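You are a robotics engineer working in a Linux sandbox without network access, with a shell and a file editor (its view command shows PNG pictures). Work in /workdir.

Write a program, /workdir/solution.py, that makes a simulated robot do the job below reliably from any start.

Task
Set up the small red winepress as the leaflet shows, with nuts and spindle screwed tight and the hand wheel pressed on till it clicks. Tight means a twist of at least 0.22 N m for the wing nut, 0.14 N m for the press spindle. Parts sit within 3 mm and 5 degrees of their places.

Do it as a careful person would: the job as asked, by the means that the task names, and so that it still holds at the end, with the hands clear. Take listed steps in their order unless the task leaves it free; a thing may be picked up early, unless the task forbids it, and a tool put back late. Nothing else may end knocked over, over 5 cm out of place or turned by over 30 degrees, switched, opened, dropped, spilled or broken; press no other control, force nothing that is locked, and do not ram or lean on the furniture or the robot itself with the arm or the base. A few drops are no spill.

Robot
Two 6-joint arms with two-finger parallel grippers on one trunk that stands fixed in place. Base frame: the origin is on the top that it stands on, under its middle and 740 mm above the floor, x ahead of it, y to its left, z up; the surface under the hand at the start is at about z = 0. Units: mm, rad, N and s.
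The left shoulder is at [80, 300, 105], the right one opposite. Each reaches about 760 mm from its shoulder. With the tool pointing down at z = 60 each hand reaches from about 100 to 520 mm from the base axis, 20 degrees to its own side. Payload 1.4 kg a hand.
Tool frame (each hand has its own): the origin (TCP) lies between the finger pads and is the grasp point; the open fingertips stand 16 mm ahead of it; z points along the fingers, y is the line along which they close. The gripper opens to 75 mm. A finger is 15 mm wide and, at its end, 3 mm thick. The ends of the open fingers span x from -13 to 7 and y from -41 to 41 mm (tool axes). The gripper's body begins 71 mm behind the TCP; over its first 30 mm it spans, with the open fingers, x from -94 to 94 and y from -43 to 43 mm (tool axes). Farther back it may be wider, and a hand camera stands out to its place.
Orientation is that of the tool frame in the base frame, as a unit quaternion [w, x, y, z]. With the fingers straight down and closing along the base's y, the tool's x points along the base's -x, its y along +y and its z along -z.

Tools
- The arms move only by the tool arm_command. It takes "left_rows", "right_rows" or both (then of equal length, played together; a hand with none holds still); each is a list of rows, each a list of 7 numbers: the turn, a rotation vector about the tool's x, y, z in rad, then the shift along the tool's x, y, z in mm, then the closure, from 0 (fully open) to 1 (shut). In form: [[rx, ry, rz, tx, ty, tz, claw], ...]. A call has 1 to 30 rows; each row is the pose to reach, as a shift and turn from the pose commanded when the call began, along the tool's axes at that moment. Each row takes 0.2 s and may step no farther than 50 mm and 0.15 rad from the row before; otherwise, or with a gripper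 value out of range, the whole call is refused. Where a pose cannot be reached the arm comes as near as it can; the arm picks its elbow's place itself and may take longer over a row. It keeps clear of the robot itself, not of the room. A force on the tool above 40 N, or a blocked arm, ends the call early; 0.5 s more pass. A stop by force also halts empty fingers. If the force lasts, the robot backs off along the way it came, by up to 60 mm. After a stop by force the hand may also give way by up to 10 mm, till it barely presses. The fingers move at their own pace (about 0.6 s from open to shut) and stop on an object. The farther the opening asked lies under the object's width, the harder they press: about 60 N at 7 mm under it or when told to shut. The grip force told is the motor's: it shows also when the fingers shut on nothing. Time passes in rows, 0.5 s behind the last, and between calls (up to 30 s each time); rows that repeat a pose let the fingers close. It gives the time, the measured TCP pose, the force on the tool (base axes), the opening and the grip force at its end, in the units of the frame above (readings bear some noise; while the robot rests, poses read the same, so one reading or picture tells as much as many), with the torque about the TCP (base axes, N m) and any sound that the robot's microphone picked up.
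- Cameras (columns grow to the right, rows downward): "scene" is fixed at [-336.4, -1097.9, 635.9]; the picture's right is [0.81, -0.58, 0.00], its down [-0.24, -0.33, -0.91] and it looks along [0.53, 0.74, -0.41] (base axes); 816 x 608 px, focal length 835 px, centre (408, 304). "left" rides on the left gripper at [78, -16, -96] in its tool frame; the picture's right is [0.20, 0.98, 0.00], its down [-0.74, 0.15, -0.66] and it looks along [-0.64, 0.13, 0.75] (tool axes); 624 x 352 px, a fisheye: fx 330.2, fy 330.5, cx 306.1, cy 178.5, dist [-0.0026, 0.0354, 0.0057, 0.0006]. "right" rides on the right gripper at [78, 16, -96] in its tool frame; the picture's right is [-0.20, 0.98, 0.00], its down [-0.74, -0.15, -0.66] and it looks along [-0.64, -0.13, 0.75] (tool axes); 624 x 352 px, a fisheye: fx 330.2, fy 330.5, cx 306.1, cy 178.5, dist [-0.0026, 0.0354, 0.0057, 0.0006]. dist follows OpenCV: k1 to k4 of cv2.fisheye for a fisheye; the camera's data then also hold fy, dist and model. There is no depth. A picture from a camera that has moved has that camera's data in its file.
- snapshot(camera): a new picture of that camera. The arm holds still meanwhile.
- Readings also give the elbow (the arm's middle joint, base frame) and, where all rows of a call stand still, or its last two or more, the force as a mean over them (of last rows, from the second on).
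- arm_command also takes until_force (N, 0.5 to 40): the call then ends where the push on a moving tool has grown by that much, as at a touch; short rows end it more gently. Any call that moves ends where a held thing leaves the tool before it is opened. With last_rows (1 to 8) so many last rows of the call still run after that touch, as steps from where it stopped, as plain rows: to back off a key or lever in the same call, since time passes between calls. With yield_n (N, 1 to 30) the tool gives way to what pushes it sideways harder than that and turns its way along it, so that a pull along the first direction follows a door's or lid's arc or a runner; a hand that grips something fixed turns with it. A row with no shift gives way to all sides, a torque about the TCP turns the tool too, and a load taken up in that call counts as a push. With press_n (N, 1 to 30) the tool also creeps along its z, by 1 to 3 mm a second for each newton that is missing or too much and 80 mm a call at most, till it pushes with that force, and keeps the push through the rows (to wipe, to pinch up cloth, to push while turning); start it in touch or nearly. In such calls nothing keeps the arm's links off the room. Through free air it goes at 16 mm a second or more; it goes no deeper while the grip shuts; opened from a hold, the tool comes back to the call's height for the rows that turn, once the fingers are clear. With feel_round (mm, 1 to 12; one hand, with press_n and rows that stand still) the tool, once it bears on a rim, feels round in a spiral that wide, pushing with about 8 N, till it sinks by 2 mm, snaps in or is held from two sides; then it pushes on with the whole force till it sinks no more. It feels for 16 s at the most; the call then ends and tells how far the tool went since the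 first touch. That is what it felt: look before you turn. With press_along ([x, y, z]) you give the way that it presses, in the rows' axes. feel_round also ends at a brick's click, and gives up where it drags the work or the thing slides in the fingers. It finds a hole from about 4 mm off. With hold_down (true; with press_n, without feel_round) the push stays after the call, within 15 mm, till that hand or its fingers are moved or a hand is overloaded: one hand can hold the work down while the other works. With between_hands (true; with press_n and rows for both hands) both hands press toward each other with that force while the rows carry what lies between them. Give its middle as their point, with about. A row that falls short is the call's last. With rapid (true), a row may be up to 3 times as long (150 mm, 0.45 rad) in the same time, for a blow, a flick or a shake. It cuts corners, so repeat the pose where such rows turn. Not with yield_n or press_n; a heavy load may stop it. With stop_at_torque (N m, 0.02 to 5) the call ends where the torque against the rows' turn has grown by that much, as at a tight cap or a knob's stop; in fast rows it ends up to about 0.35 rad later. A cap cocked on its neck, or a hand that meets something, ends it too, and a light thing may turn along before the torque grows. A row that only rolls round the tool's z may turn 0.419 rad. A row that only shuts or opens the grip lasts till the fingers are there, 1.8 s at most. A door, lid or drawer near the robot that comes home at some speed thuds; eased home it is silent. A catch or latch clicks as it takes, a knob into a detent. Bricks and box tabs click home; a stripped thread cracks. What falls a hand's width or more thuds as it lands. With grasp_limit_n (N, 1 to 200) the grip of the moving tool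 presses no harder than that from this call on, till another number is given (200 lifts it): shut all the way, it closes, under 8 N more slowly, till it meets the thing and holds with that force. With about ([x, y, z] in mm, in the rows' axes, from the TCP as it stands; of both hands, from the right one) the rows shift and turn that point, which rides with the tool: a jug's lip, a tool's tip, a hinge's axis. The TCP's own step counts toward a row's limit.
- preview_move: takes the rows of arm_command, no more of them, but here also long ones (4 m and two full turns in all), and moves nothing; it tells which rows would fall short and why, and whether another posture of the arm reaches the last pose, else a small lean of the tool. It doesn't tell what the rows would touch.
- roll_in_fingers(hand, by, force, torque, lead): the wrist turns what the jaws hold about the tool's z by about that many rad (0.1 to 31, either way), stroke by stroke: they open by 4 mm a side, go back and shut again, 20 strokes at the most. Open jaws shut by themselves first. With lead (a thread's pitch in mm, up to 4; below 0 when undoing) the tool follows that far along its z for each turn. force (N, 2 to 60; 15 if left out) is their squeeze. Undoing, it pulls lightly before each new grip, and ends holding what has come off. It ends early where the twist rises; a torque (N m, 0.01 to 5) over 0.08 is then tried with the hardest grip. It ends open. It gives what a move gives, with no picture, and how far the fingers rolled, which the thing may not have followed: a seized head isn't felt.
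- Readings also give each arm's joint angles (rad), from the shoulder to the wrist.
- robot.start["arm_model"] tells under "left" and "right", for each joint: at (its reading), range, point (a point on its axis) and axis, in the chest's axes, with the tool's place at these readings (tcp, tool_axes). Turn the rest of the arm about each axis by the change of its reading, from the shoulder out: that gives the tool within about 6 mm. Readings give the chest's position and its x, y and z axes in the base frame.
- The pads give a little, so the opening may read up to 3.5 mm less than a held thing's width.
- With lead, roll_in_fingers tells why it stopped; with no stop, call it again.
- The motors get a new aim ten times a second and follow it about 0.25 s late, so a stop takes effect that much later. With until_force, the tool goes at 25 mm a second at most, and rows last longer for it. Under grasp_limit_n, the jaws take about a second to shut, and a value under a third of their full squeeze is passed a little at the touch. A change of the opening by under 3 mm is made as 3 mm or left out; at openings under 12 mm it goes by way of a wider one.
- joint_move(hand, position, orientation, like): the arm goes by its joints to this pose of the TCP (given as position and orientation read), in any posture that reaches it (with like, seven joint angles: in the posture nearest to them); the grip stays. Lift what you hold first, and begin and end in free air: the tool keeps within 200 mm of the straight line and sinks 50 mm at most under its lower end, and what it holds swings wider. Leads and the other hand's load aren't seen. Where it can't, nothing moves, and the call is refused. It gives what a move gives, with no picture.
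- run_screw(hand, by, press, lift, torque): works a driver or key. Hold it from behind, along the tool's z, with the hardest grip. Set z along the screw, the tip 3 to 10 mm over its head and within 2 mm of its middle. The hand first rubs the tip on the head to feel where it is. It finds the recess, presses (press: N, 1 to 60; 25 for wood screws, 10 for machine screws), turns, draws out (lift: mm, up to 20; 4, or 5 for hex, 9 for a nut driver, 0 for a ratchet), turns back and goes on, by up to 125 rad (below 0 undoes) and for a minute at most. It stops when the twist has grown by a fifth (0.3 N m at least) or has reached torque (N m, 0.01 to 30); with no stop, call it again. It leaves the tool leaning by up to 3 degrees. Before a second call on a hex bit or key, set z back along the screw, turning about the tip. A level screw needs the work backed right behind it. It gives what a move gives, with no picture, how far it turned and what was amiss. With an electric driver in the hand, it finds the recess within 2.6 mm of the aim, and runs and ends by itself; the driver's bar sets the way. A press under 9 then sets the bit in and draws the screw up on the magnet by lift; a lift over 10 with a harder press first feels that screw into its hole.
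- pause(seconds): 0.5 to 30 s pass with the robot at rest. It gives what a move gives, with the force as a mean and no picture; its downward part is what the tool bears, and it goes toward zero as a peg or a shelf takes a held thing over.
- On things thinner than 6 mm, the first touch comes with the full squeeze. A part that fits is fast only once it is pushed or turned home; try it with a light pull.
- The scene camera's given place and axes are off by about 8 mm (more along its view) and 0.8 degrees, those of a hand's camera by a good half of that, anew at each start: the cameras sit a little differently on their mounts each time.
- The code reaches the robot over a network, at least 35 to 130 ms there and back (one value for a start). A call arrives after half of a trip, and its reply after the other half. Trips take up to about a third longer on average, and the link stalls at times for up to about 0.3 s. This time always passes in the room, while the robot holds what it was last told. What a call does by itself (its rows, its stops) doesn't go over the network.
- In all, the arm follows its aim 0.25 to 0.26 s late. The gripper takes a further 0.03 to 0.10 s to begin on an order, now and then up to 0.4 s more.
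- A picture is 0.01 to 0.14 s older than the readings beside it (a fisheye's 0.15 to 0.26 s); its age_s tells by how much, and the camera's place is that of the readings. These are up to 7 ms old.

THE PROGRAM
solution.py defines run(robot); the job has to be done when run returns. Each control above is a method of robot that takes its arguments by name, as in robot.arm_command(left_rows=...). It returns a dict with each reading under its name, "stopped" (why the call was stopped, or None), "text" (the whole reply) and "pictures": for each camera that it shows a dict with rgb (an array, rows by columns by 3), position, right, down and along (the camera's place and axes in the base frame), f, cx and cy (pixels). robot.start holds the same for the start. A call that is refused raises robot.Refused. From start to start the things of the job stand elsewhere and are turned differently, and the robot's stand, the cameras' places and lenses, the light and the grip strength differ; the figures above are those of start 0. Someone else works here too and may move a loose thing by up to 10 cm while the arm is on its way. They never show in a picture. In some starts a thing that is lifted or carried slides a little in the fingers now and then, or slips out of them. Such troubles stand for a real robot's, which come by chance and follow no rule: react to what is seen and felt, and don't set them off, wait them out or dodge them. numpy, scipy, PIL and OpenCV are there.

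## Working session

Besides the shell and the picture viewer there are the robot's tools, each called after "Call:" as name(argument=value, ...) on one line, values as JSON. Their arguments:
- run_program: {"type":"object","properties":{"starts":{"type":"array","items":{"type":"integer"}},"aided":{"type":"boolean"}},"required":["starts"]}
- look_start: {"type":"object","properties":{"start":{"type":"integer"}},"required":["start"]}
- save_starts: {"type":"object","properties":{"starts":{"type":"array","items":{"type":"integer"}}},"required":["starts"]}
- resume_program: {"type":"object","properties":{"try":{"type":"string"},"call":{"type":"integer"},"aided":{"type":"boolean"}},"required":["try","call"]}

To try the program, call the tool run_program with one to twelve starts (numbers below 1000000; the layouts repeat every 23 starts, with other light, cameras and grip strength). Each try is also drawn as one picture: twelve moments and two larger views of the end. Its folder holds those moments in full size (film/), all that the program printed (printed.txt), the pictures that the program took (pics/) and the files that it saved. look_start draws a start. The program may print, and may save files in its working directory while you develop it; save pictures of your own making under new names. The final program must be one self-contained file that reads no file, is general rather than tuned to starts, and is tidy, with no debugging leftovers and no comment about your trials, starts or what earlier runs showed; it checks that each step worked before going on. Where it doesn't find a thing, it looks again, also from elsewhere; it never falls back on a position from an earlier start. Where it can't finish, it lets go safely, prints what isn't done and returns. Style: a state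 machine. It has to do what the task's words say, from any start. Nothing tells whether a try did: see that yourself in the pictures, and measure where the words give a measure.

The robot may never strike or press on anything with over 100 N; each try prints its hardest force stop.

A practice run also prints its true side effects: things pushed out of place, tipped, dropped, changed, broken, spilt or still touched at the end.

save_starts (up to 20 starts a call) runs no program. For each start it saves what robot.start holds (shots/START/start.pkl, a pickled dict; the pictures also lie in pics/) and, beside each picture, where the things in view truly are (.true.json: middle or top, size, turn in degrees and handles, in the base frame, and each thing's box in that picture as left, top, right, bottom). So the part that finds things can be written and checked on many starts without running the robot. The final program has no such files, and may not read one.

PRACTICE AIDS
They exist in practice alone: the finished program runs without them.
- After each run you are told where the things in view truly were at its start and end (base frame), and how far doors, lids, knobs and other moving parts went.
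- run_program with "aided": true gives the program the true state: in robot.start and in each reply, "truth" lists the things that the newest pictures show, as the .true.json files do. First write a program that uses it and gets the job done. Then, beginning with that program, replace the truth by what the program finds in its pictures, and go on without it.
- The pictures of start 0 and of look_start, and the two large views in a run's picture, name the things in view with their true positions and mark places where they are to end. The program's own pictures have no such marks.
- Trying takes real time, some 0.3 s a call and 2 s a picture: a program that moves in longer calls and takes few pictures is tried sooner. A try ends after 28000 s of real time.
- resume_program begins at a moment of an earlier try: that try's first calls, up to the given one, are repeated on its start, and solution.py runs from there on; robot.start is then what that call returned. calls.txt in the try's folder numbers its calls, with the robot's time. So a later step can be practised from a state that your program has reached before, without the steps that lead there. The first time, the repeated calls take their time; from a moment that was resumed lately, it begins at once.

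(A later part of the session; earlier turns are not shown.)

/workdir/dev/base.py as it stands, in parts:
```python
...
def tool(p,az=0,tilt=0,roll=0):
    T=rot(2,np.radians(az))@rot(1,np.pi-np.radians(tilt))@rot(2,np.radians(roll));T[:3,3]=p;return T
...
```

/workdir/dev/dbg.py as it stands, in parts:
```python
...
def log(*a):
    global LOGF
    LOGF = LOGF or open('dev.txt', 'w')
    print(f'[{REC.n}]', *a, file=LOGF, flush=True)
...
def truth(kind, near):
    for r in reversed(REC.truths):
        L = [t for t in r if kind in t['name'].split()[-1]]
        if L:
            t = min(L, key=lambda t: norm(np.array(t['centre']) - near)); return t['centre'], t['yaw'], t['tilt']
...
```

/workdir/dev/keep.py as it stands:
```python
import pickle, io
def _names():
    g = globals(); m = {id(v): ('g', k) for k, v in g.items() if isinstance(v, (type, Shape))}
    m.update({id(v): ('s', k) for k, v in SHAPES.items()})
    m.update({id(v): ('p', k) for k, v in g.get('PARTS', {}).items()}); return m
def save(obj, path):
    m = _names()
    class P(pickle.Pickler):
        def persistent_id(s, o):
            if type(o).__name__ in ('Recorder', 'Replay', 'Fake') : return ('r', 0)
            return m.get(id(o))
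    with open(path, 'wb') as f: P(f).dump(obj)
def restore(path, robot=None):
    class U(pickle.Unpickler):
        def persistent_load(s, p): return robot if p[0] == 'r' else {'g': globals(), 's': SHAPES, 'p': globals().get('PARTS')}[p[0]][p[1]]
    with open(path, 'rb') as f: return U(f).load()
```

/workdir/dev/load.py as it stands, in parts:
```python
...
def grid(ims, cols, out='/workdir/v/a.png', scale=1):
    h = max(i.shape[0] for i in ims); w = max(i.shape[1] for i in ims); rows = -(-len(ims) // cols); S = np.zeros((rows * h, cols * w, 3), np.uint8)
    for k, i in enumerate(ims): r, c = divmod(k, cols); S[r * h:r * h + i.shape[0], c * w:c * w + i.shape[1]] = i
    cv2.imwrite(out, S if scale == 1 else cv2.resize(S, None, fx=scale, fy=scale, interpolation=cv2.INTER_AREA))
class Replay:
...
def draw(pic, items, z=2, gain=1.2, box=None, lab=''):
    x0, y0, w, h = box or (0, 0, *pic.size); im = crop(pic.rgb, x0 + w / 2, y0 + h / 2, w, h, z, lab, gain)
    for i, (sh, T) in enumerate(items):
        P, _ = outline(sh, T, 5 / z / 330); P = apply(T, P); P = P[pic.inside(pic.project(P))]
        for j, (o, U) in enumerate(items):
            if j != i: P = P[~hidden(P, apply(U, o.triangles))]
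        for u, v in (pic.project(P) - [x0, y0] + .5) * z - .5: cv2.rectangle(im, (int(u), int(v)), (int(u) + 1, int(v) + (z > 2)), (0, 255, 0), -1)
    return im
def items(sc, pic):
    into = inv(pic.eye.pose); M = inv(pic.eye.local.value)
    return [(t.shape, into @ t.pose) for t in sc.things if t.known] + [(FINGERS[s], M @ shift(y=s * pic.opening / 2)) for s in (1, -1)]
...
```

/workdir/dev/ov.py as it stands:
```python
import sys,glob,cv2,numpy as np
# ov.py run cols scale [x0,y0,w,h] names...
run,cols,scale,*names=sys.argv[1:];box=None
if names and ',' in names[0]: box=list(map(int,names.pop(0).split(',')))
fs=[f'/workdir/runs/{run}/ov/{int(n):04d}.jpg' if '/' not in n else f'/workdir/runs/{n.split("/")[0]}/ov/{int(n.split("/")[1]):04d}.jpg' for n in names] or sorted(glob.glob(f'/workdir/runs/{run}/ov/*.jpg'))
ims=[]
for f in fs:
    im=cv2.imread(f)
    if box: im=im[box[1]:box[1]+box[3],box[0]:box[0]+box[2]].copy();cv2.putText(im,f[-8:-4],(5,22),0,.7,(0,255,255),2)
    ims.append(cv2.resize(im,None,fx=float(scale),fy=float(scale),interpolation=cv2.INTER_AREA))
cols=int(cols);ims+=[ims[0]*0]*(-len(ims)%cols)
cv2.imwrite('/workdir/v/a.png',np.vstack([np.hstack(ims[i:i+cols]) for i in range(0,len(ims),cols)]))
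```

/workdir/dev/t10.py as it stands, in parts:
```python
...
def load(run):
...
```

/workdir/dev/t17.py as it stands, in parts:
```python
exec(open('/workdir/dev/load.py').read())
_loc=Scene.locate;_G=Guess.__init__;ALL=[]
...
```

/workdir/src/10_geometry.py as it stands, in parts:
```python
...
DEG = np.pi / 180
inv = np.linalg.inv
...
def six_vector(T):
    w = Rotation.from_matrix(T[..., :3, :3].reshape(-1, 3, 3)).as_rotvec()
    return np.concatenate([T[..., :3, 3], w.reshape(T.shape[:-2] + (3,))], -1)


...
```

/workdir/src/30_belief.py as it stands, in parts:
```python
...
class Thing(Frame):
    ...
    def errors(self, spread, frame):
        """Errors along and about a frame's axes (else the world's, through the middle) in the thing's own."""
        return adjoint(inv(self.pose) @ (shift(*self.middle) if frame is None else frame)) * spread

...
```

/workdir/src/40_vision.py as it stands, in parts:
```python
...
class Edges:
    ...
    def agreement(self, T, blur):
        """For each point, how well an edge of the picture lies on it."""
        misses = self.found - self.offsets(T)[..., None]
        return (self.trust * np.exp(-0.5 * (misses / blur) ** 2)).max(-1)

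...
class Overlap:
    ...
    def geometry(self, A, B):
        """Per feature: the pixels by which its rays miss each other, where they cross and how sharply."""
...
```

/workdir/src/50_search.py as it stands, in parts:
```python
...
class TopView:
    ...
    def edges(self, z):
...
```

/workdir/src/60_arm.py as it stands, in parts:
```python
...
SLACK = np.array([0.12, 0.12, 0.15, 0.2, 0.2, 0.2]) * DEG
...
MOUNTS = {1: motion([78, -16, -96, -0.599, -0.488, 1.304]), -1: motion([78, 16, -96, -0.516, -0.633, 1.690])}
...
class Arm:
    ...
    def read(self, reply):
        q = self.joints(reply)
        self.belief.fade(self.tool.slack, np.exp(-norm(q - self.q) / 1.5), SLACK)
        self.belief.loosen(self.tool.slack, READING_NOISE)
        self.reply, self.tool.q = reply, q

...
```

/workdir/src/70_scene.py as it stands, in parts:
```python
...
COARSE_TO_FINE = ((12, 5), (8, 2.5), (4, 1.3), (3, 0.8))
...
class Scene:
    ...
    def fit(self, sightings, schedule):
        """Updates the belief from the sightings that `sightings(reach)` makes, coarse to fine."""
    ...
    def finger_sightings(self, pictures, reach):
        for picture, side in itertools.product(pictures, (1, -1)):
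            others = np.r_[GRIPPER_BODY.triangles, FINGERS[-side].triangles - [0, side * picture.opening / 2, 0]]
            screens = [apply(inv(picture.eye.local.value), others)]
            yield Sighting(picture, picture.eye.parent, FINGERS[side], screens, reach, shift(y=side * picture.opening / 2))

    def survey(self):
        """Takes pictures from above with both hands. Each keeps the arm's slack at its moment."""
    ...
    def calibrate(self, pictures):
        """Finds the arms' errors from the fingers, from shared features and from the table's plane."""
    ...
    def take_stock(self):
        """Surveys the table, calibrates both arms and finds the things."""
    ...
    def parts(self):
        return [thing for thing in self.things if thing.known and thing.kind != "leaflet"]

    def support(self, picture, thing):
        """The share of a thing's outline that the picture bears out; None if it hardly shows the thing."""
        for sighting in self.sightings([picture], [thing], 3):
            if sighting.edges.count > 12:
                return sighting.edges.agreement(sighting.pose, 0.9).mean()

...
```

View /workdir/v/a.png

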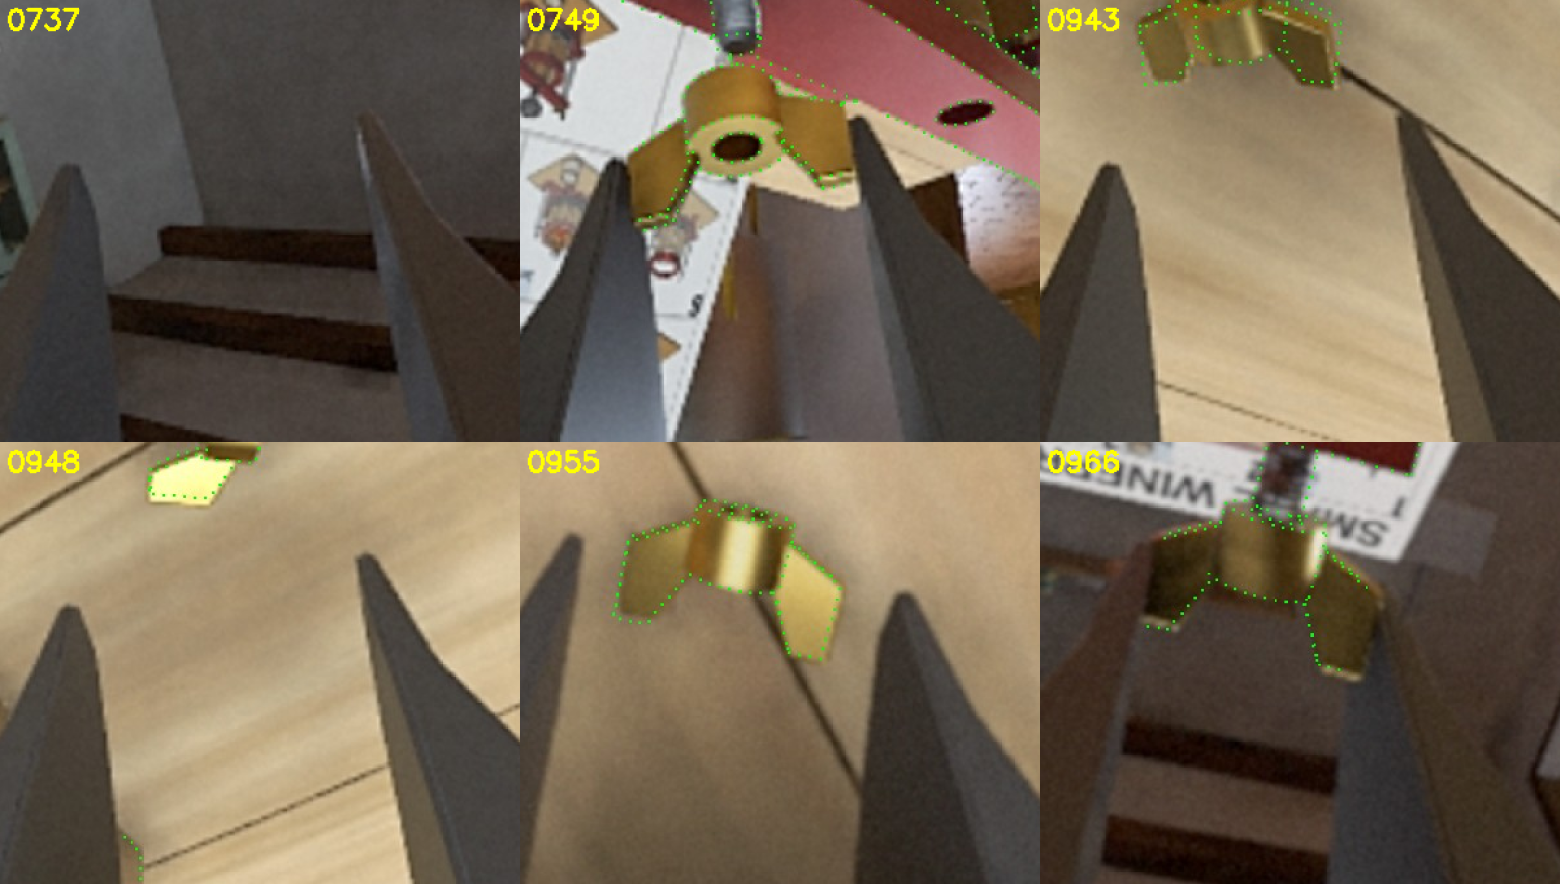

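```bash
cd /workdir && F='s/ want ([^)]*)//'; awk -F'[][]' '($2>=103 && $2<=120) || ($2>=208)' runs/015_start0/dev.txt | grep -v "reply\|ADVANCE\|CHOOSE" | sed "$F" | cut -c1-125; echo; awk -F'[][]' '($2>=67 && $2<=130)' runs/015_start6/dev.txt | grep -v "ADVANCE\|CHOOSE" | sed "$F" | cut -c1-165; awk -F'[][]' '($2>=46 && $2<=60)' runs/015_start2/dev.txt | grep examine
```

```text
[103]  examine ring sup 1.14 moved (-2.4 -0.6 -0.2 | -0.1 0.7 0.4) tool (-0.4 0.5 -0.8 | -0.2 -0.1 -0.0)
[103]   sits (-0.1 0.3 -0.0 | 0.0 -0.1 0.5) ([353.0, -110.0, 67.0], 90.0, 0)
[103]  plan parcel right cost 2.4 w 58 pitch 10 spot False seat (0.0 0.0 60.0 | 0.0 0.0 0.0)
[103] FETCH parcel t 228 real 257 cpu 37
[107]  examine parcel sup 0.18 moved (5.5 -5.5 0.0 | -0.0 0.0 -3.5) tool (0.2 0.6 0.2 | -0.1 0.0 -0.1)
[107] SEARCH parcel t 239 real 264 cpu 37
[114]  plan parcel right cost 2.5 w 58 pitch 10 spot False seat (0.0 0.0 60.0 | 0.0 0.0 0.0)
[114] FETCH parcel t 254 real 277 cpu 38
[117]  examine parcel sup 0.74 moved (-1.1 -2.3 -0.0 | 0.0 0.0 -0.8) tool (0.0 0.5 -0.5 | -0.1 -0.1 0.0)
[119]  examine parcel sup 1.04 moved (-0.3 -0.4 0.0 | 0.0 0.0 -0.8) tool (-1.2 0.8 -0.4 | -0.2 -0.3 0.0)
[208]  examine stave sup 1.12 moved (-2.0 -0.8 -0.7 | 0.1 1.9 -0.2) tool (2.5 0.4 1.4 | 0.1 0.3 0.0)
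[208]   sits (-1.2 0.3 -0.2 | -0.1 1.7 -0.0) ([400.0, -109.0, 101.0], -178.0, 0)
[208]  plan stave left cost 1.6 w 12 pitch 30 spot False seat (-33.5 -33.5 0.0 | -0.0 -0.0 -135.0)
[208] FETCH stave t 446 real 526 cpu 58
[212]  examine stave sup 0.97 moved (-0.1 0.1 0.0 | -0.0 -0.0 0.2) tool (0.4 -1.1 -1.0 | 0.3 0.2 0.0)
[214]  examine stave sup 0.81 moved (-0.1 0.2 -0.0 | -0.1 -0.0 0.1) tool (1.4 -1.3 0.1 | 0.2 0.3 0.0)
[219]  examine stave sup 1.04 moved (-0.0 -1.1 0.1 | -1.0 0.0 0.1) tool (0.2 1.0 0.2 | -0.2 0.1 -0.1)
[219]   took left open 11.0 w 12 pitch 30 grip 59.5
[219] INSERT stave t 467 real 544 cpu 60
[221]  examine stave sup 1.00 moved (-0.0 -0.2 0.2 | -0.3 -0.0 -0.1) tool (-0.3 1.0 -1.0 | 0.0 -0.1 0.2)
[223]  examine stave sup 1.06 moved (0.0 0.1 0.2 | -0.2 -0.0 -0.0) tool (0.4 0.2 0.3 | -0.0 0.1 -0.0)
[226]   lined (-1.3 -3.3 31.0 | -4.2 6.9 -0.1) F [ 0.4 -0.1  0.1]
[227]   guided (0.5 -0.1 16.9 | -0.0 -0.2 -0.0) F [ 0.4 -0.8 -0.3] open 11.0
[228]   guided (1.3 -0.4 0.1 | -0.3 -0.1 0.3) F [ 0.7 -0.7  1.5] open 11.0
[228]   try_seat True [0. 0.]
[230]   let go
[230] CHECK stave t 492 real 582 cpu 62
[232]  examine stave sup 1.05 moved (-2.9 6.3 1.7 | 0.8 0.2 2.3) tool (-0.1 -2.2 -0.1 | 0.1 0.0 0.1)
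[232] TROUBLE CHECK the stave is 5.9 mm beside its seat, 1.8 mm above it and leans by 0 degrees
[232]   sits (-1.0 5.8 1.8 | 0.5 -0.0 2.8) ([386.0, -75.0, 101.0], -133.0, 0)
[232] RECOVER stave t 495 real 585 cpu 62
[232] DRAG stave t 495 real 589 cpu 66
[232] FINISH stave t 495 real 589 cpu 66

[67]  examine beaker sup 1.02 moved (1.3 -0.1 -0.9 | 0.8 -0.6 0.3) tool (0.7 -0.2 0.5 | 0.0 0.2 0.0)
[67]   sits (-0.7 -0.1 0.8 | -0.5 0.7 0.2) ([264.0, -249.0, 27.0], 177.0, 0)
[67]  plan ring left cost 2.4 w 18.6 pitch 25 spot False seat (0.0 0.0 56.0 | 0.0 0.0 0.0)
[67] FETCH ring t 157 real 181 cpu 32
[71]  examine ring sup 0.25 moved (-0.9 -0.4 0.0 | -0.0 -0.0 -0.7) tool (2.0 -1.3 1.1 | 0.5 0.3 -0.9)
[71] SEARCH ring t 168 real 189 cpu 32
[79]  plan ring left cost 2.4 w 18.6 pitch 25 spot False seat (0.0 0.0 56.0 | 0.0 0.0 0.0)
[79] FETCH ring t 188 real 204 cpu 33
[83]  examine ring sup 1.15 moved (3.7 0.1 -0.0 | -0.0 -0.0 1.2) tool (2.0 -1.2 -2.2 | 0.2 0.5 -0.8)
[85]  examine ring sup 1.20 moved (0.9 0.2 -0.0 | -0.0 -0.0 0.1) tool (0.1 -1.5 0.0 | 0.1 0.2 0.1)
[91]  examine ring sup 1.14 moved (-1.2 2.1 1.5 | 0.3 0.2 1.2) tool (1.8 0.2 0.5 | 0.1 0.3 -0.1)
[91]   took left open 18.3 w 18.6 pitch 25 grip 54.2
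[91] INSERT ring t 208 real 222 cpu 34
[93]  examine ring sup 1.16 moved (-0.0 -0.1 0.0 | 0.0 0.1 0.1) tool (1.4 -2.7 3.6 | -0.0 0.6 -0.2)
[95]  examine ring sup 1.17 moved (-0.0 -0.0 0.0 | 0.0 0.0 0.1) tool (0.3 -0.5 0.4 | 0.0 0.0 0.1)
[98]   lined (-0.8 1.4 5.3 | 0.2 0.5 0.2) F [-0.9 -0.5 -2.7]
[99]   guided (-2.1 0.0 0.9 | 0.2 0.1 -0.5) F [ 1.9 -1.4 -2. ] open 18.3
[99]   try_seat True [0. 0.]
[101]   let go
[101] CHECK ring t 228 real 250 cpu 35
[103]  examine ring sup 1.23 moved (0.4 -2.1 -0.9 | 3.0 3.4 -0.7) tool (-1.5 -1.8 -0.4 | 0.1 -0.2 0.7)
[103] TROUBLE CHECK the ring is 3.0 mm beside its seat, 0.1 mm above it and leans by 4 degrees
[103]   sits (-1.8 2.4 0.1 | -2.9 -3.3 -1.2) ([347.0, -155.0, 71.0], -137.0, 4)
[103] RECOVER ring t 230 real 253 cpu 36
[103]  plan ring right cost 2.6 w 18.6 pitch 20 spot False seat (0.0 0.0 56.0 | 0.0 0.0 0.0)
[103] FETCH ring t 230 real 253 cpu 36
[107]  examine ring sup 0.80 moved (2.1 -2.6 2.1 | -0.0 -0.2 -0.6) tool (0.6 -0.4 0.6 | 0.3 0.1 0.1)
[109]  examine ring sup 0.91 moved (0.4 0.4 0.7 | 0.0 -0.2 -0.1) tool (-0.1 0.4 0.1 | -0.1 -0.0 -0.0)
[114]  examine ring sup 1.05 moved (-0.0 -1.1 0.2 | -0.1 0.1 -0.0) tool (-0.1 0.8 -0.1 | -0.1 0.0 -0.1)
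[114]   took right open 18.3 w 18.6 pitch 20 grip 53.6
[114] INSERT ring t 253 real 272 cpu 38
[116]  examine ring sup 1.05 moved (0.0 -0.2 0.1 | -0.0 -0.0 -0.0) tool (2.3 -1.2 -0.6 | 0.2 0.4 0.1)
[118]  examine ring sup 1.07 moved (0.0 -0.1 0.0 | 0.0 -0.0 -0.0) tool (-0.1 0.2 0.2 | -0.0 0.1 0.0)
[121]   lined (1.6 -0.7 6.8 | -0.2 -0.4 0.2) F [ 0.5  0.6 -3.6]
[122]   guided (-0.5 0.5 0.8 | -0.4 -0.1 -0.2) F [ 1.2 -0.9  4.4] open 18.3
[122]   try_seat True [0. 0.]
[124]   let go
[124] CHECK ring t 272 real 297 cpu 39
[126]  examine ring sup 1.11 moved (0.1 -0.7 -1.0 | 0.4 0.2 -0.3) tool (-1.1 0.5 -0.3 | -0.0 -0.2 -0.1)
[126]   sits (0.1 -0.4 0.6 | -0.0 -0.1 -0.5) ([353.0, -160.0, 67.0], -90.0, 0)
[126]  plan parcel right cost 3.0 w 58 pitch 5 spot False seat (0.0 0.0 60.0 | 0.0 0.0 0.0)
[126] FETCH parcel t 275 real 300 cpu 40
[128]    reply {'right hand out of reach, approached as far as the arm can': "row 26 (row 26: the arm would meet the robot's body; short by 4.0 mm and 0.0 rad)"}
[128] TROUBLE FETCH the right arm stopped short: out of reach
[128] RECOVER parcel t 284 real 305 cpu 41
[130]  plan parcel right cost 3.0 w 58 pitch 5 spot False seat (0.0 0.0 60.0 | 0.0 0.0 0.0)
[130] FETCH parcel t 286 real 308 cpu 42
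[49]  examine beaker sup 0.02 moved (-0.3 -0.5 0.0 | -0.0 -0.0 -0.8) tool (-1.3 1.4 -0.5 | 0.0 -0.3 -0.1)
[59]  examine beaker sup 0.92 moved (0.5 -1.6 0.0 | -0.0 -0.0 1.3) tool (1.4 -0.5 1.3 | -0.0 0.4 -0.0)
```

```bash
cd /workdir && python3 dev/ov.py 015_start6 2 0.62 83 93 95 103 015_start0/223 015_start0/232
```

```text
(no output)
```

View /workdir/v/a.png

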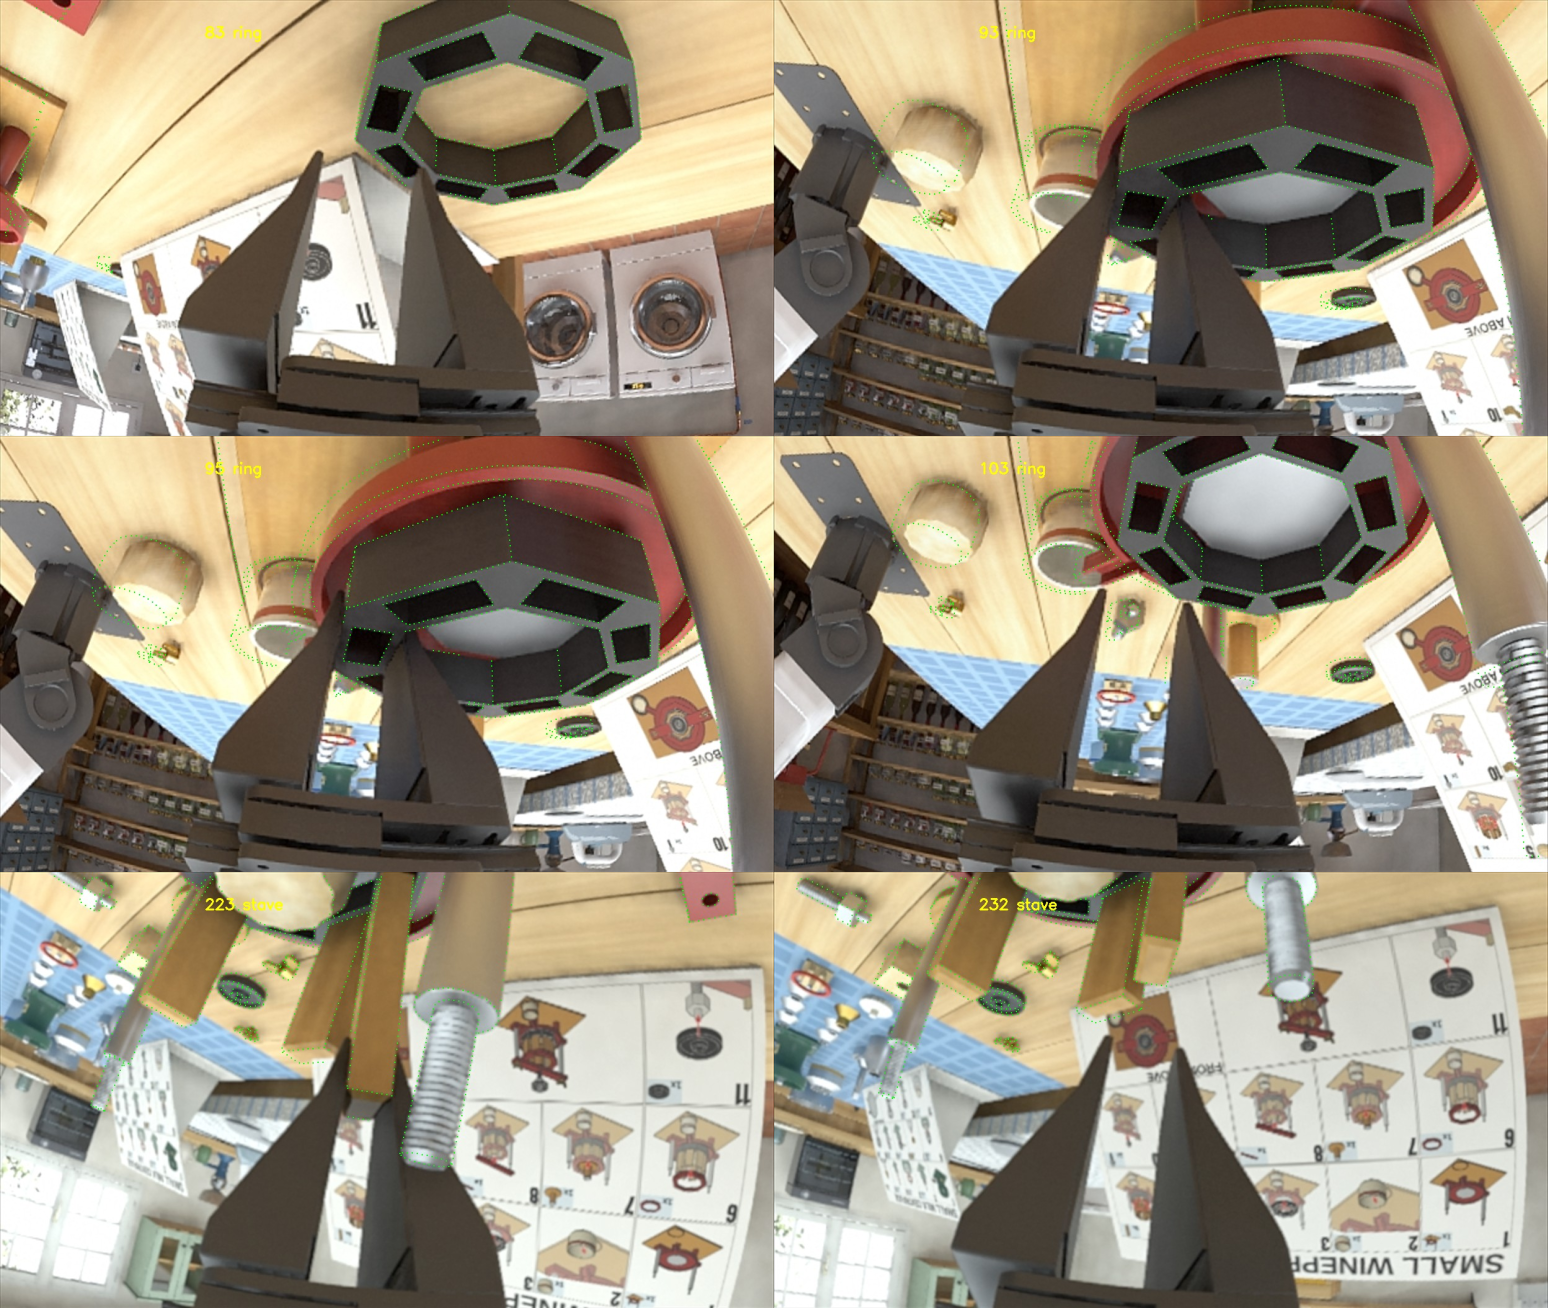

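```bash
cd /workdir && cat dev/t17.py; cat > dev/u1.py <<'EOF'
exec(open('/workdir/dev/load.py').read())
for run in sys.argv[1:]:
    r=Replay(run); sc=Scene(r)
    cal=Scene.calibrate
    def c(s,pics):
        global OV,PICS; OV=cal(s,pics); PICS=pics; return OV
    Scene.calibrate=c
    sc.take_stock(); Scene.calibrate=cal
    eyes=[p.eye for p in PICS]
    print(run)
    for o in OV:
        i,j=[eyes.index(e) for e in o.eyes]
        if (i<9)!=(j<9):
            miss,_,cr=o.geometry(*(e.pose for e in o.eyes)); print('  cross',i,j,len(miss),'inl',(np.abs(miss)<1).sum(),'med',np.median(np.abs(miss)).round(1),end=';')
    print()
    for a in sc.arms: print(a.hand,'base',six_vector(a.tool.parent.pose)*[1,1,1,57.3,57.3,57.3],'off',a.tool.errors.value[:6]/DEG, 'mount',six_vector(inv(MOUNTS[a.side])@a.eye.local.value)*[1,1,1,57.3,57.3,57.3])
    T={}
    for (n,x,y),t in r.truth.items(): T.setdefault(n,[]).append(np.array(t['centre']))
    names={'block':'holder'}
    print('  '.join(f"{t.kind} {min((t.middle-c for c in T[names.get(t.kind,t.kind)]),key=norm)[:2].round(0)}" for t in sc.parts() if names.get(t.kind,t.kind) in T and t.kind!='stave'))
    for t in sc.parts():
        if t.kind in('press','ring','yoke','rack','hoop','beaker'): print('  ',t.kind,' '.join('  . ' if (s:=sc.support(p,t)) is None else f'{s:.2f}' for p in PICS))
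EOF
export OMP_NUM_THREADS=1 OPENBLAS_NUM_THREADS=1; python3 dev/u1.py 015_start6 > v/o1 & python3 dev/u1.py 015_start0; wait; cat v/o1
```

```text
exec(open('/workdir/dev/load.py').read())
_loc=Scene.locate;_G=Guess.__init__;ALL=[]
def gi(s,*a): _G(s,*a);ALL.append(s)
Guess.__init__=gi
def loc(s,t,top,rests):
    ALL.clear();r=_loc(s,t,top,rests);s.top=top
    L=sorted(ALL,key=lambda g:-g.merit);LOG.append(f"{t.kind[:4]} {L[0].merit:.2f}/{max([g.merit for g in L if norm(g.middle-L[0].middle)>25]+[-1]):.2f}"+('' if r else ' MISSING'));return r
Scene.locate=loc
for run in sys.argv[1:]:
    LOG=[];r=Replay(run);sc=Scene(r);t0=time.time();sc.take_stock();top=sc.top;del sc.top
    print(run,f'{time.time()-t0:.0f}s',', '.join(LOG))
    tot=np.zeros(top.grid.shape[:2]+(4,),np.float32)+1e-3
    for p,w,c,wt in top.layers(0): tot[w]+=np.dstack([c*wt[...,None]**3,wt**3])
    im=np.uint8((tot[...,:3]/tot[...,3:]).clip(0,255));im[np.abs(sc.bench.inset(top.grid))<1.2]=(255,0,255);im=im[::-1,::-1,::-1].copy()
    px=lambda P:(int((AREA[1,1]-P[1])/2),int((AREA[1,0]-P[0])/2))
    for t in sc.things:
        if t.known:
            for a,b in apply(t.pose,t.shape.ends.reshape(-1,3)).reshape(-1,2,3): cv2.line(im,px(a),px(b),(0,200,0),1)
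    cv2.imwrite(f'/tmp/top_{run}.png',im); save(sc,f'/workdir/v/{run}.scene')
015_start0
  cross 0 9 10 inl 3 med 63.7;  cross 0 10 21 inl 5 med 22.4;  cross 0 11 27 inl 11 med 23.4;  cross 0 12 16 inl 2 med 63.0;  cross 0 13 17 inl 7 med 72.7;  cross 0 14 29 inl 14 med 24.2;  cross 0 15 14 inl 0 med 82.1;  cross 0 16 14 inl 0 med 119.7;  cross 0 17 9 inl 0 med 81.1;  cross 1 9 13 inl 5 med 28.3;  cross 1 10 30 inl 17 med 0.5;  cross 1 11 15 inl 4 med 29.8;  cross 1 12 10 inl 0 med 128.1;  cross 1 13 8 inl 2 med 28.6;  cross 1 14 21 inl 8 med 39.6;  cross 1 15 8 inl 2 med 21.1;  cross 1 16 15 inl 0 med 25.8;  cross 1 17 10 inl 1 med 44.5;  cross 2 9 23 inl 13 med 0.4;  cross 2 10 28 inl 6 med 18.1;  cross 2 11 43 inl 23 med 0.5;  cross 2 12 28 inl 15 med 0.7;  cross 2 13 25 inl 11 med 8.9;  cross 2 14 32 inl 17 med 0.4;  cross 2 15 16 inl 5 med 37.2;  cross 2 16 13 inl 0 med 37.6;  cross 2 17 19 inl 2 med 49.8;  cross 3 9 32 inl 2 med 30.3;  cross 3 10 40 inl 2 med 12.2;  cross 3 11 46 inl 18 med 6.4;  cross 3 12 58 inl 35 med 0.6;  cross 3 13 93 inl 65 med 0.3;  cross 3 14 39 inl 18 med 1.0;  cross 3 15 22 inl 1 med 44.3;  cross 3 16 29 inl 0 med 44.1;  cross 3 17 28 inl 0 med 57.1;  cross 4 9 32 inl 9 med 5.3;  cross 4 10 30 inl 4 med 38.4;  cross 4 11 42 inl 24 med 0.5;  cross 4 12 106 inl 62 med 0.3;  cross 4 13 214 inl 173 med 0.2;  cross 4 14 49 inl 19 med 21.2;  cross 4 15 66 inl 39 med 0.3;  cross 4 16 28 inl 0 med 42.3;  cross 4 17 44 inl 6 med 50.7;  cross 5 9 37 inl 22 med 0.4;  cross 5 10 56 inl 26 med 6.8;  cross 5 11 44 inl 22 med 0.8;  cross 5 12 61 inl 43 med 0.4;  cross 5 13 57 inl 39 med 0.4;  cross 5 14 70 inl 57 med 0.3;  cross 5 15 61 inl 34 med 0.7;  cross 5 16 22 inl 0 med 69.1;  cross 5 17 44 inl 25 med 0.4;  cross 6 9 13 inl 0 med 31.5;  cross 6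 10 30 inl 11 med 36.5;  cross 6 11 24 inl 5 med 29.3;  cross 6 12 28 inl 4 med 43.8;  cross 6 13 46 inl 32 med 0.3;  cross 6 14 34 inl 13 med 50.4;  cross 6 15 32 inl 16 med 1.2;  cross 6 16 28 inl 0 med 23.8;  cross 6 17 20 inl 0 med 39.9;  cross 7 10 9 inl 0 med 104.9;  cross 7 11 9 inl 0 med 42.8;  cross 7 12 10 inl 0 med 94.0;  cross 7 13 8 inl 0 med 90.4;  cross 7 17 8 inl 0 med 164.3;  cross 8 9 11 inl 0 med 99.6;  cross 8 10 11 inl 1 med 93.5;  cross 8 11 11 inl 0 med 62.8;  cross 8 12 15 inl 0 med 60.0;  cross 8 13 12 inl 0 med 75.0;  cross 8 14 21 inl 2 med 63.9;  cross 8 15 14 inl 1 med 81.6;  cross 8 16 11 inl 0 med 45.4;  cross 8 17 13 inl 2 med 56.0;
left base [-0.41  1.59 -1.63  0.02 -1.15  0.61] off [ 0.58  0.82 -0.82  1.57  1.71 -0.44] mount [ 3.41 -3.09  5.4  -0.43  0.42 -0.78]
right base [-0.51 -2.41 -1.71  0.14 -0.58 -0.1 ] off [ 0.18  0.62 -1.58  1.92 -0.01  2.45] mount [-1.01 -1.96  2.66 -0.05 -0.51  0.35]
ring [-9.  4.]  hoop [-10.   5.]  yoke [-8.  2.]  nut [-5.  2.]  nut [-3.  2.]  beaker [-7.  2.]  parcel [-5. -2.]  plunger [-6.  1.]
   press 0.73 0.67 0.63 0.59 0.57 0.65   .    .    .  0.62 0.63 0.56 0.63 0.59 0.64 0.54   .    . 
   ring 0.69 0.66 0.67 0.68 0.66 0.65 0.67   .  0.67   .  0.64 0.68   .    .  0.67   .    .    . 
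   hoop 0.78 0.81 0.82   .  0.82 0.79 0.83   .  0.81   .    .  0.70   .    .  0.72   .    .    . 
   yoke 0.85 0.81 0.83 0.85 0.80 0.87   .    .    .  0.81 0.81 0.81 0.90 0.80 0.89   .    .    . 
   beaker   .  0.38 0.39 0.55 0.65 0.42   .    .    .  0.56 0.49 0.54 0.74 0.82 0.57   .    .    . 
   rack 0.61 0.54 0.54 0.79 0.68 0.22   .    .  0.59   .  0.51 0.49 0.58   .    .    .    .    . 
015_start6
  cross 0 9 13 inl 1 med 46.4;  cross 0 10 8 inl 0 med 56.0;  cross 0 11 29 inl 9 med 26.1;  cross 0 12 19 inl 7 med 7.6;  cross 0 13 12 inl 2 med 56.9;  cross 0 14 17 inl 4 med 83.5;  cross 0 16 10 inl 1 med 95.7;  cross 1 9 13 inl 3 med 55.5;  cross 1 10 14 inl 7 med 2.3;  cross 1 11 32 inl 11 med 15.2;  cross 1 12 20 inl 3 med 17.5;  cross 1 13 12 inl 6 med 3.7;  cross 1 14 28 inl 10 med 43.3;  cross 1 15 8 inl 2 med 113.4;  cross 1 16 12 inl 0 med 46.8;  cross 2 9 20 inl 11 med 0.9;  cross 2 10 18 inl 6 med 24.8;  cross 2 11 28 inl 17 med 0.5;  cross 2 12 23 inl 15 med 0.4;  cross 2 13 29 inl 14 med 2.7;  cross 2 14 24 inl 16 med 0.4;  cross 2 15 14 inl 7 med 18.3;  cross 2 16 12 inl 0 med 66.2;  cross 2 17 15 inl 4 med 44.5;  cross 3 9 20 inl 3 med 42.8;  cross 3 10 16 inl 2 med 9.9;  cross 3 11 36 inl 12 med 19.1;  cross 3 12 43 inl 25 med 0.7;  cross 3 13 62 inl 38 med 0.5;  cross 3 14 19 inl 3 med 60.8;  cross 3 15 16 inl 1 med 42.8;  cross 3 16 20 inl 0 med 85.2;  cross 3 17 17 inl 0 med 96.4;  cross 4 9 16 inl 3 med 36.4;  cross 4 10 25 inl 4 med 12.0;  cross 4 11 22 inl 5 med 31.6;  cross 4 12 84 inl 40 med 1.4;  cross 4 13 169 inl 143 med 0.3;  cross 4 14 33 inl 12 med 24.0;  cross 4 15 61 inl 32 med 0.6;  cross 4 16 11 inl 0 med 35.4;  cross 4 17 25 inl 6 med 19.2;  cross 5 9 32 inl 13 med 9.1;  cross 5 10 45 inl 23 med 0.8;  cross 5 11 35 inl 19 med 0.7;  cross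 5 12 72 inl 59 med 0.4;  cross 5 13 62 inl 45 med 0.2;  cross 5 14 67 inl 51 med 0.3;  cross 5 15 70 inl 53 med 0.2;  cross 5 16 9 inl 0 med 73.9;  cross 5 17 60 inl 45 med 0.3;  cross 6 10 13 inl 2 med 54.0;  cross 6 13 37 inl 28 med 0.2;  cross 6 14 14 inl 0 med 87.0;  cross 6 15 17 inl 13 med 0.1;  cross 6 16 15 inl 0 med 79.0;  cross 7 9 12 inl 0 med 90.0;  cross 7 12 10 inl 0 med 181.1;  cross 7 13 9 inl 1 med 61.3;  cross 7 14 9 inl 0 med 176.7;  cross 8 9 8 inl 0 med 99.1;  cross 8 11 8 inl 0 med 101.4;  cross 8 13 15 inl 6 med 36.3;  cross 8 14 9 inl 0 med 176.8;
left base [-1.67 -0.28 -9.05  0.15 -0.99  0.47] off [ 0.07  1.52 -4.64  2.    0.64  1.72] mount [ 0.83 -0.54 -2.6  -1.22  1.46 -0.25]
right base [ 0.38 -0.78 -1.23  0.13 -0.87 -0.16] off [-0.3   0.66 -1.13  1.66  0.06  0.84] mount [-5.86  1.81 -5.23 -0.45  0.    0.28]
ring [-1. -2.]  hoop [-1. -1.]  yoke [-2. -1.]  nut [-7. -2.]  nut [-7. -2.]  beaker [-5. -4.]  parcel [-5.  1.]  plunger [-5. -3.]
   press   .  0.73 0.67 0.69 0.62 0.64   .    .    .  0.57 0.59 0.52 0.52 0.50 0.60 0.46   .  0.42
   ring 0.75 0.73 0.70 0.69 0.69 0.71 0.60   .  0.63   .  0.58 0.61 0.67 0.63 0.58   .    .    . 
   hoop 0.87 0.86 0.82 0.73 0.82 0.88 0.31   .    .    .  0.73 0.76 0.83   .  0.77   .    .    . 
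   yoke 0.93 0.92 0.87 0.90 0.70   .    .    .    .  0.82 0.79 0.84 0.86 0.77 0.79   .    .    . 
   beaker   .  0.62 0.49   .    .  0.47   .    .    .  0.51 0.48 0.45   .  0.38 0.44   .    .  0.62
   rack 0.74 0.75 0.61 0.63 0.70   .    .    .    .    .  0.76 0.65 0.67 0.71   .    .    .    . 
```

```bash
cd /workdir && cat > dev/u2.py <<'EOF'
import pickle,sys,numpy as np
# truth changes of things over a run
for run in sys.argv[2:]:
    last={};n=-1
    with open(f'/workdir/runs/{run}/log.pkl','rb') as f:
        while True:
            try: name,k,r=pickle.load(f)
            except Exception: break
            n+=1
            if not isinstance(r,dict): continue
            for t in r.get('truth') or []:
                if sys.argv[1] in t['name']:
                    v=(t['centre'],t['yaw'],t['tilt'])
                    if last.get(t['name'])!=v: print(run,n,v); last[t['name']]=v
EOF
python3 dev/u2.py ring 015_start6 | head -4;python3 dev/u2.py parcel 015_start0 | head -3;python3 dev/u2.py beaker 015_start2 | head -3; python3 dev/ov.py 015_start6 2 0.62 71 85
```

```text
015_start6 0 ([562.0, 134.0, 11.0], -96.0, 0)
015_start6 89 ([561.0, 135.0, 11.0], -95.0, 0)
015_start6 90 ([553.0, 138.0, 13.0], -95.0, 2)
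015_start6 92 ([340.0, -155.0, 74.0], -136.0, 2)
015_start0 0 ([224.0, -451.0, 18.0], 164.0, 0)
015_start0 106 ([137.0, -466.0, 18.0], 165.0, 0)
015_start0 122 ([136.0, -466.0, 18.0], 165.0, 0)
015_start2 0 ([490.0, 313.0, 20.0], -6.0, 0)
015_start2 48 ([507.0, 220.0, 20.0], -5.0, 0)
015_start2 65 ([507.0, 220.0, 31.0], -5.0, 0)
```

View /workdir/v/a.png

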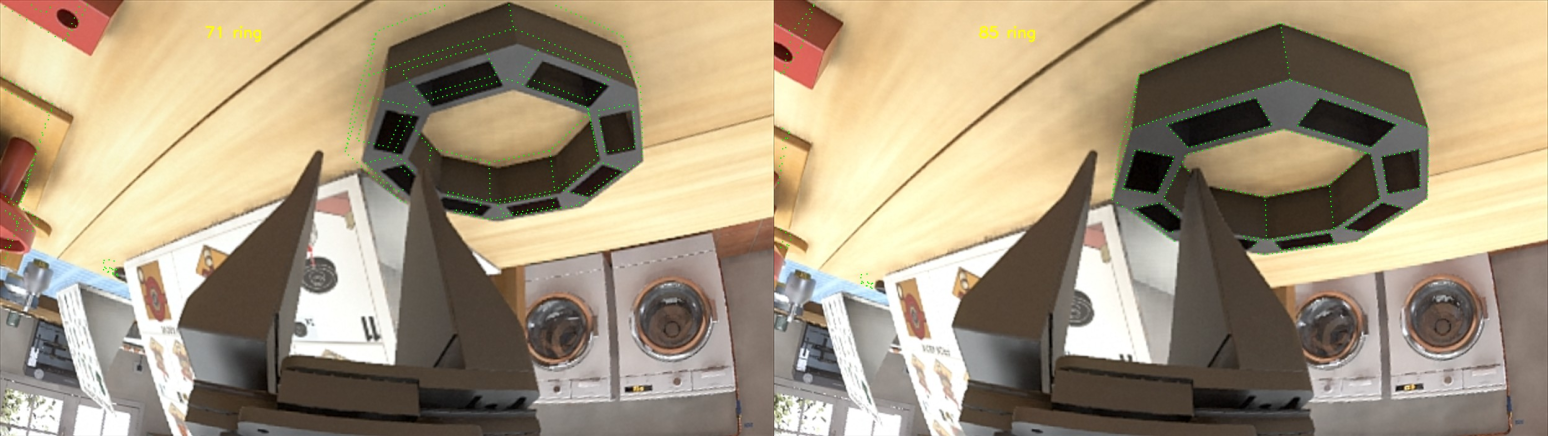

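```bash
cd /workdir && cat > dev/u3.py <<'EOF'
exec(open('/workdir/dev/load.py').read())
D=[1,1,1,57.3,57.3,57.3]
def show(sc,tag):
    for a in sc.arms:
        sd=np.sqrt(np.diag(sc.belief.cov))
        print(tag,a.hand[0],'base',six_vector(a.tool.parent.pose)*D,'off',a.tool.errors.value[:6]/DEG,'flex',a.tool.errors.value[6:]*1000, 'mount',six_vector(inv(MOUNTS[a.side])@a.eye.local.value)*D)
        if tag=='end': print('     sd',sd[a.tool.parent.local.at]*D,sd[a.tool.errors.at][:6]/DEG,sd[a.tool.errors.at][6:]*1000,sd[a.eye.local.at]*D)
for run in sys.argv[1:]:
    r=Replay(run); sc=Scene(r)
    pics=sc.survey()
    sc.fit(lambda reach: sc.finger_sightings(pics, reach), ((24, 10),) + COARSE_TO_FINE); show(sc,'fing')
    print('finger sup',np.array([s.edges.agreement(s.pose,.9).mean() for s in sc.finger_sightings(pics,3)]).reshape(2,-1,2).mean(1))
    r=Replay(run); sc=Scene(r); pics=sc.survey(); sc.calibrate(pics); show(sc,'end')
    print('finger sup',np.array([s.edges.agreement(s.pose,.9).mean() for s in sc.finger_sightings(pics,3)]).reshape(2,-1,2).mean(1))
    print(np.array([p.eye.parent.slack.value/SLACK for p in pics[:9]]).T.round(1))
    grid([draw(p,items(sc,p),2,box=(130,100,360,250)) for p in (pics[0],pics[1],pics[9],pics[10])],2)
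EOF
export OMP_NUM_THREADS=1 OPENBLAS_NUM_THREADS=1; python3 dev/u3.py 015_start6
```

```text
fing l base [0. 0. 0. 0. 0. 0.] off [0. 0. 0. 0. 0. 0.] flex [ 0.    0.7   0.95  7.   13.   13.  ] mount [ 0.64 -1.16 -2.6  -1.58  1.57 -0.2 ]
fing r base [0. 0. 0. 0. 0. 0.] off [0. 0. 0. 0. 0. 0.] flex [ 0.    0.7   0.95  7.   13.   13.  ] mount [-5.88  1.69 -5.23 -0.5   0.02  0.3 ]
finger sup [[0.43 0.3 ]
 [0.55 0.51]]
end l base [-0.28  0.26 -7.46 -0.03 -0.88  0.23] off [ 0.18  0.78 -3.18  1.29  0.66  1.74] flex [ 0.    0.4   0.88  7.59  6.07 12.53] mount [ 0.78 -0.56 -2.58 -1.23  1.49 -0.22]
     sd [7.21 5.83 5.87 1.21 1.22 1.5 ] [1.25 0.28 0.77 0.55 0.13 0.14] [0.1  0.33 0.4  1.97 2.56 4.  ] [0.1  0.11 0.08 0.06 0.05 0.04]
end r base [ 0.84 -0.59 -2.29  0.23 -0.87 -0.03] off [-0.28  0.56 -0.92  1.56  0.18  0.86] flex [ 0.    0.71  0.92  7.39 13.7  12.8 ] mount [-5.88  1.75 -5.23 -0.47  0.02  0.29]
     sd [7.21 5.83 5.86 1.21 1.22 1.5 ] [1.25 0.26 0.67 0.5  0.13 0.14] [0.1  0.33 0.4  1.96 2.55 4.  ] [0.09 0.11 0.07 0.06 0.04 0.04]
finger sup [[0.42 0.29]
 [0.55 0.51]]
[[-0.2  0.7  1.9  1.4 -0.2 -2.4  0.3 -1.3 -0.1]
 [ 0.2  0.5  0.5 -1.2 -1.6 -0.   0.2  1.2  0.3]
 [-0.4 -0.1  0.1 -0.2 -1.4  0.6  0.2  0.6  0.4]
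 [-1.9 -0.6 -1.2 -0.1 -0.7  2.1  1.9  0.1  0.4]
 [ 0.3 -0.4 -0.9  0.6  1.4  5.  -2.5 -1.6 -1.8]
 [-0.4 -1.6 -0.4 -0.9 -1.   0.8  0.3  2.1  1.1]]
```

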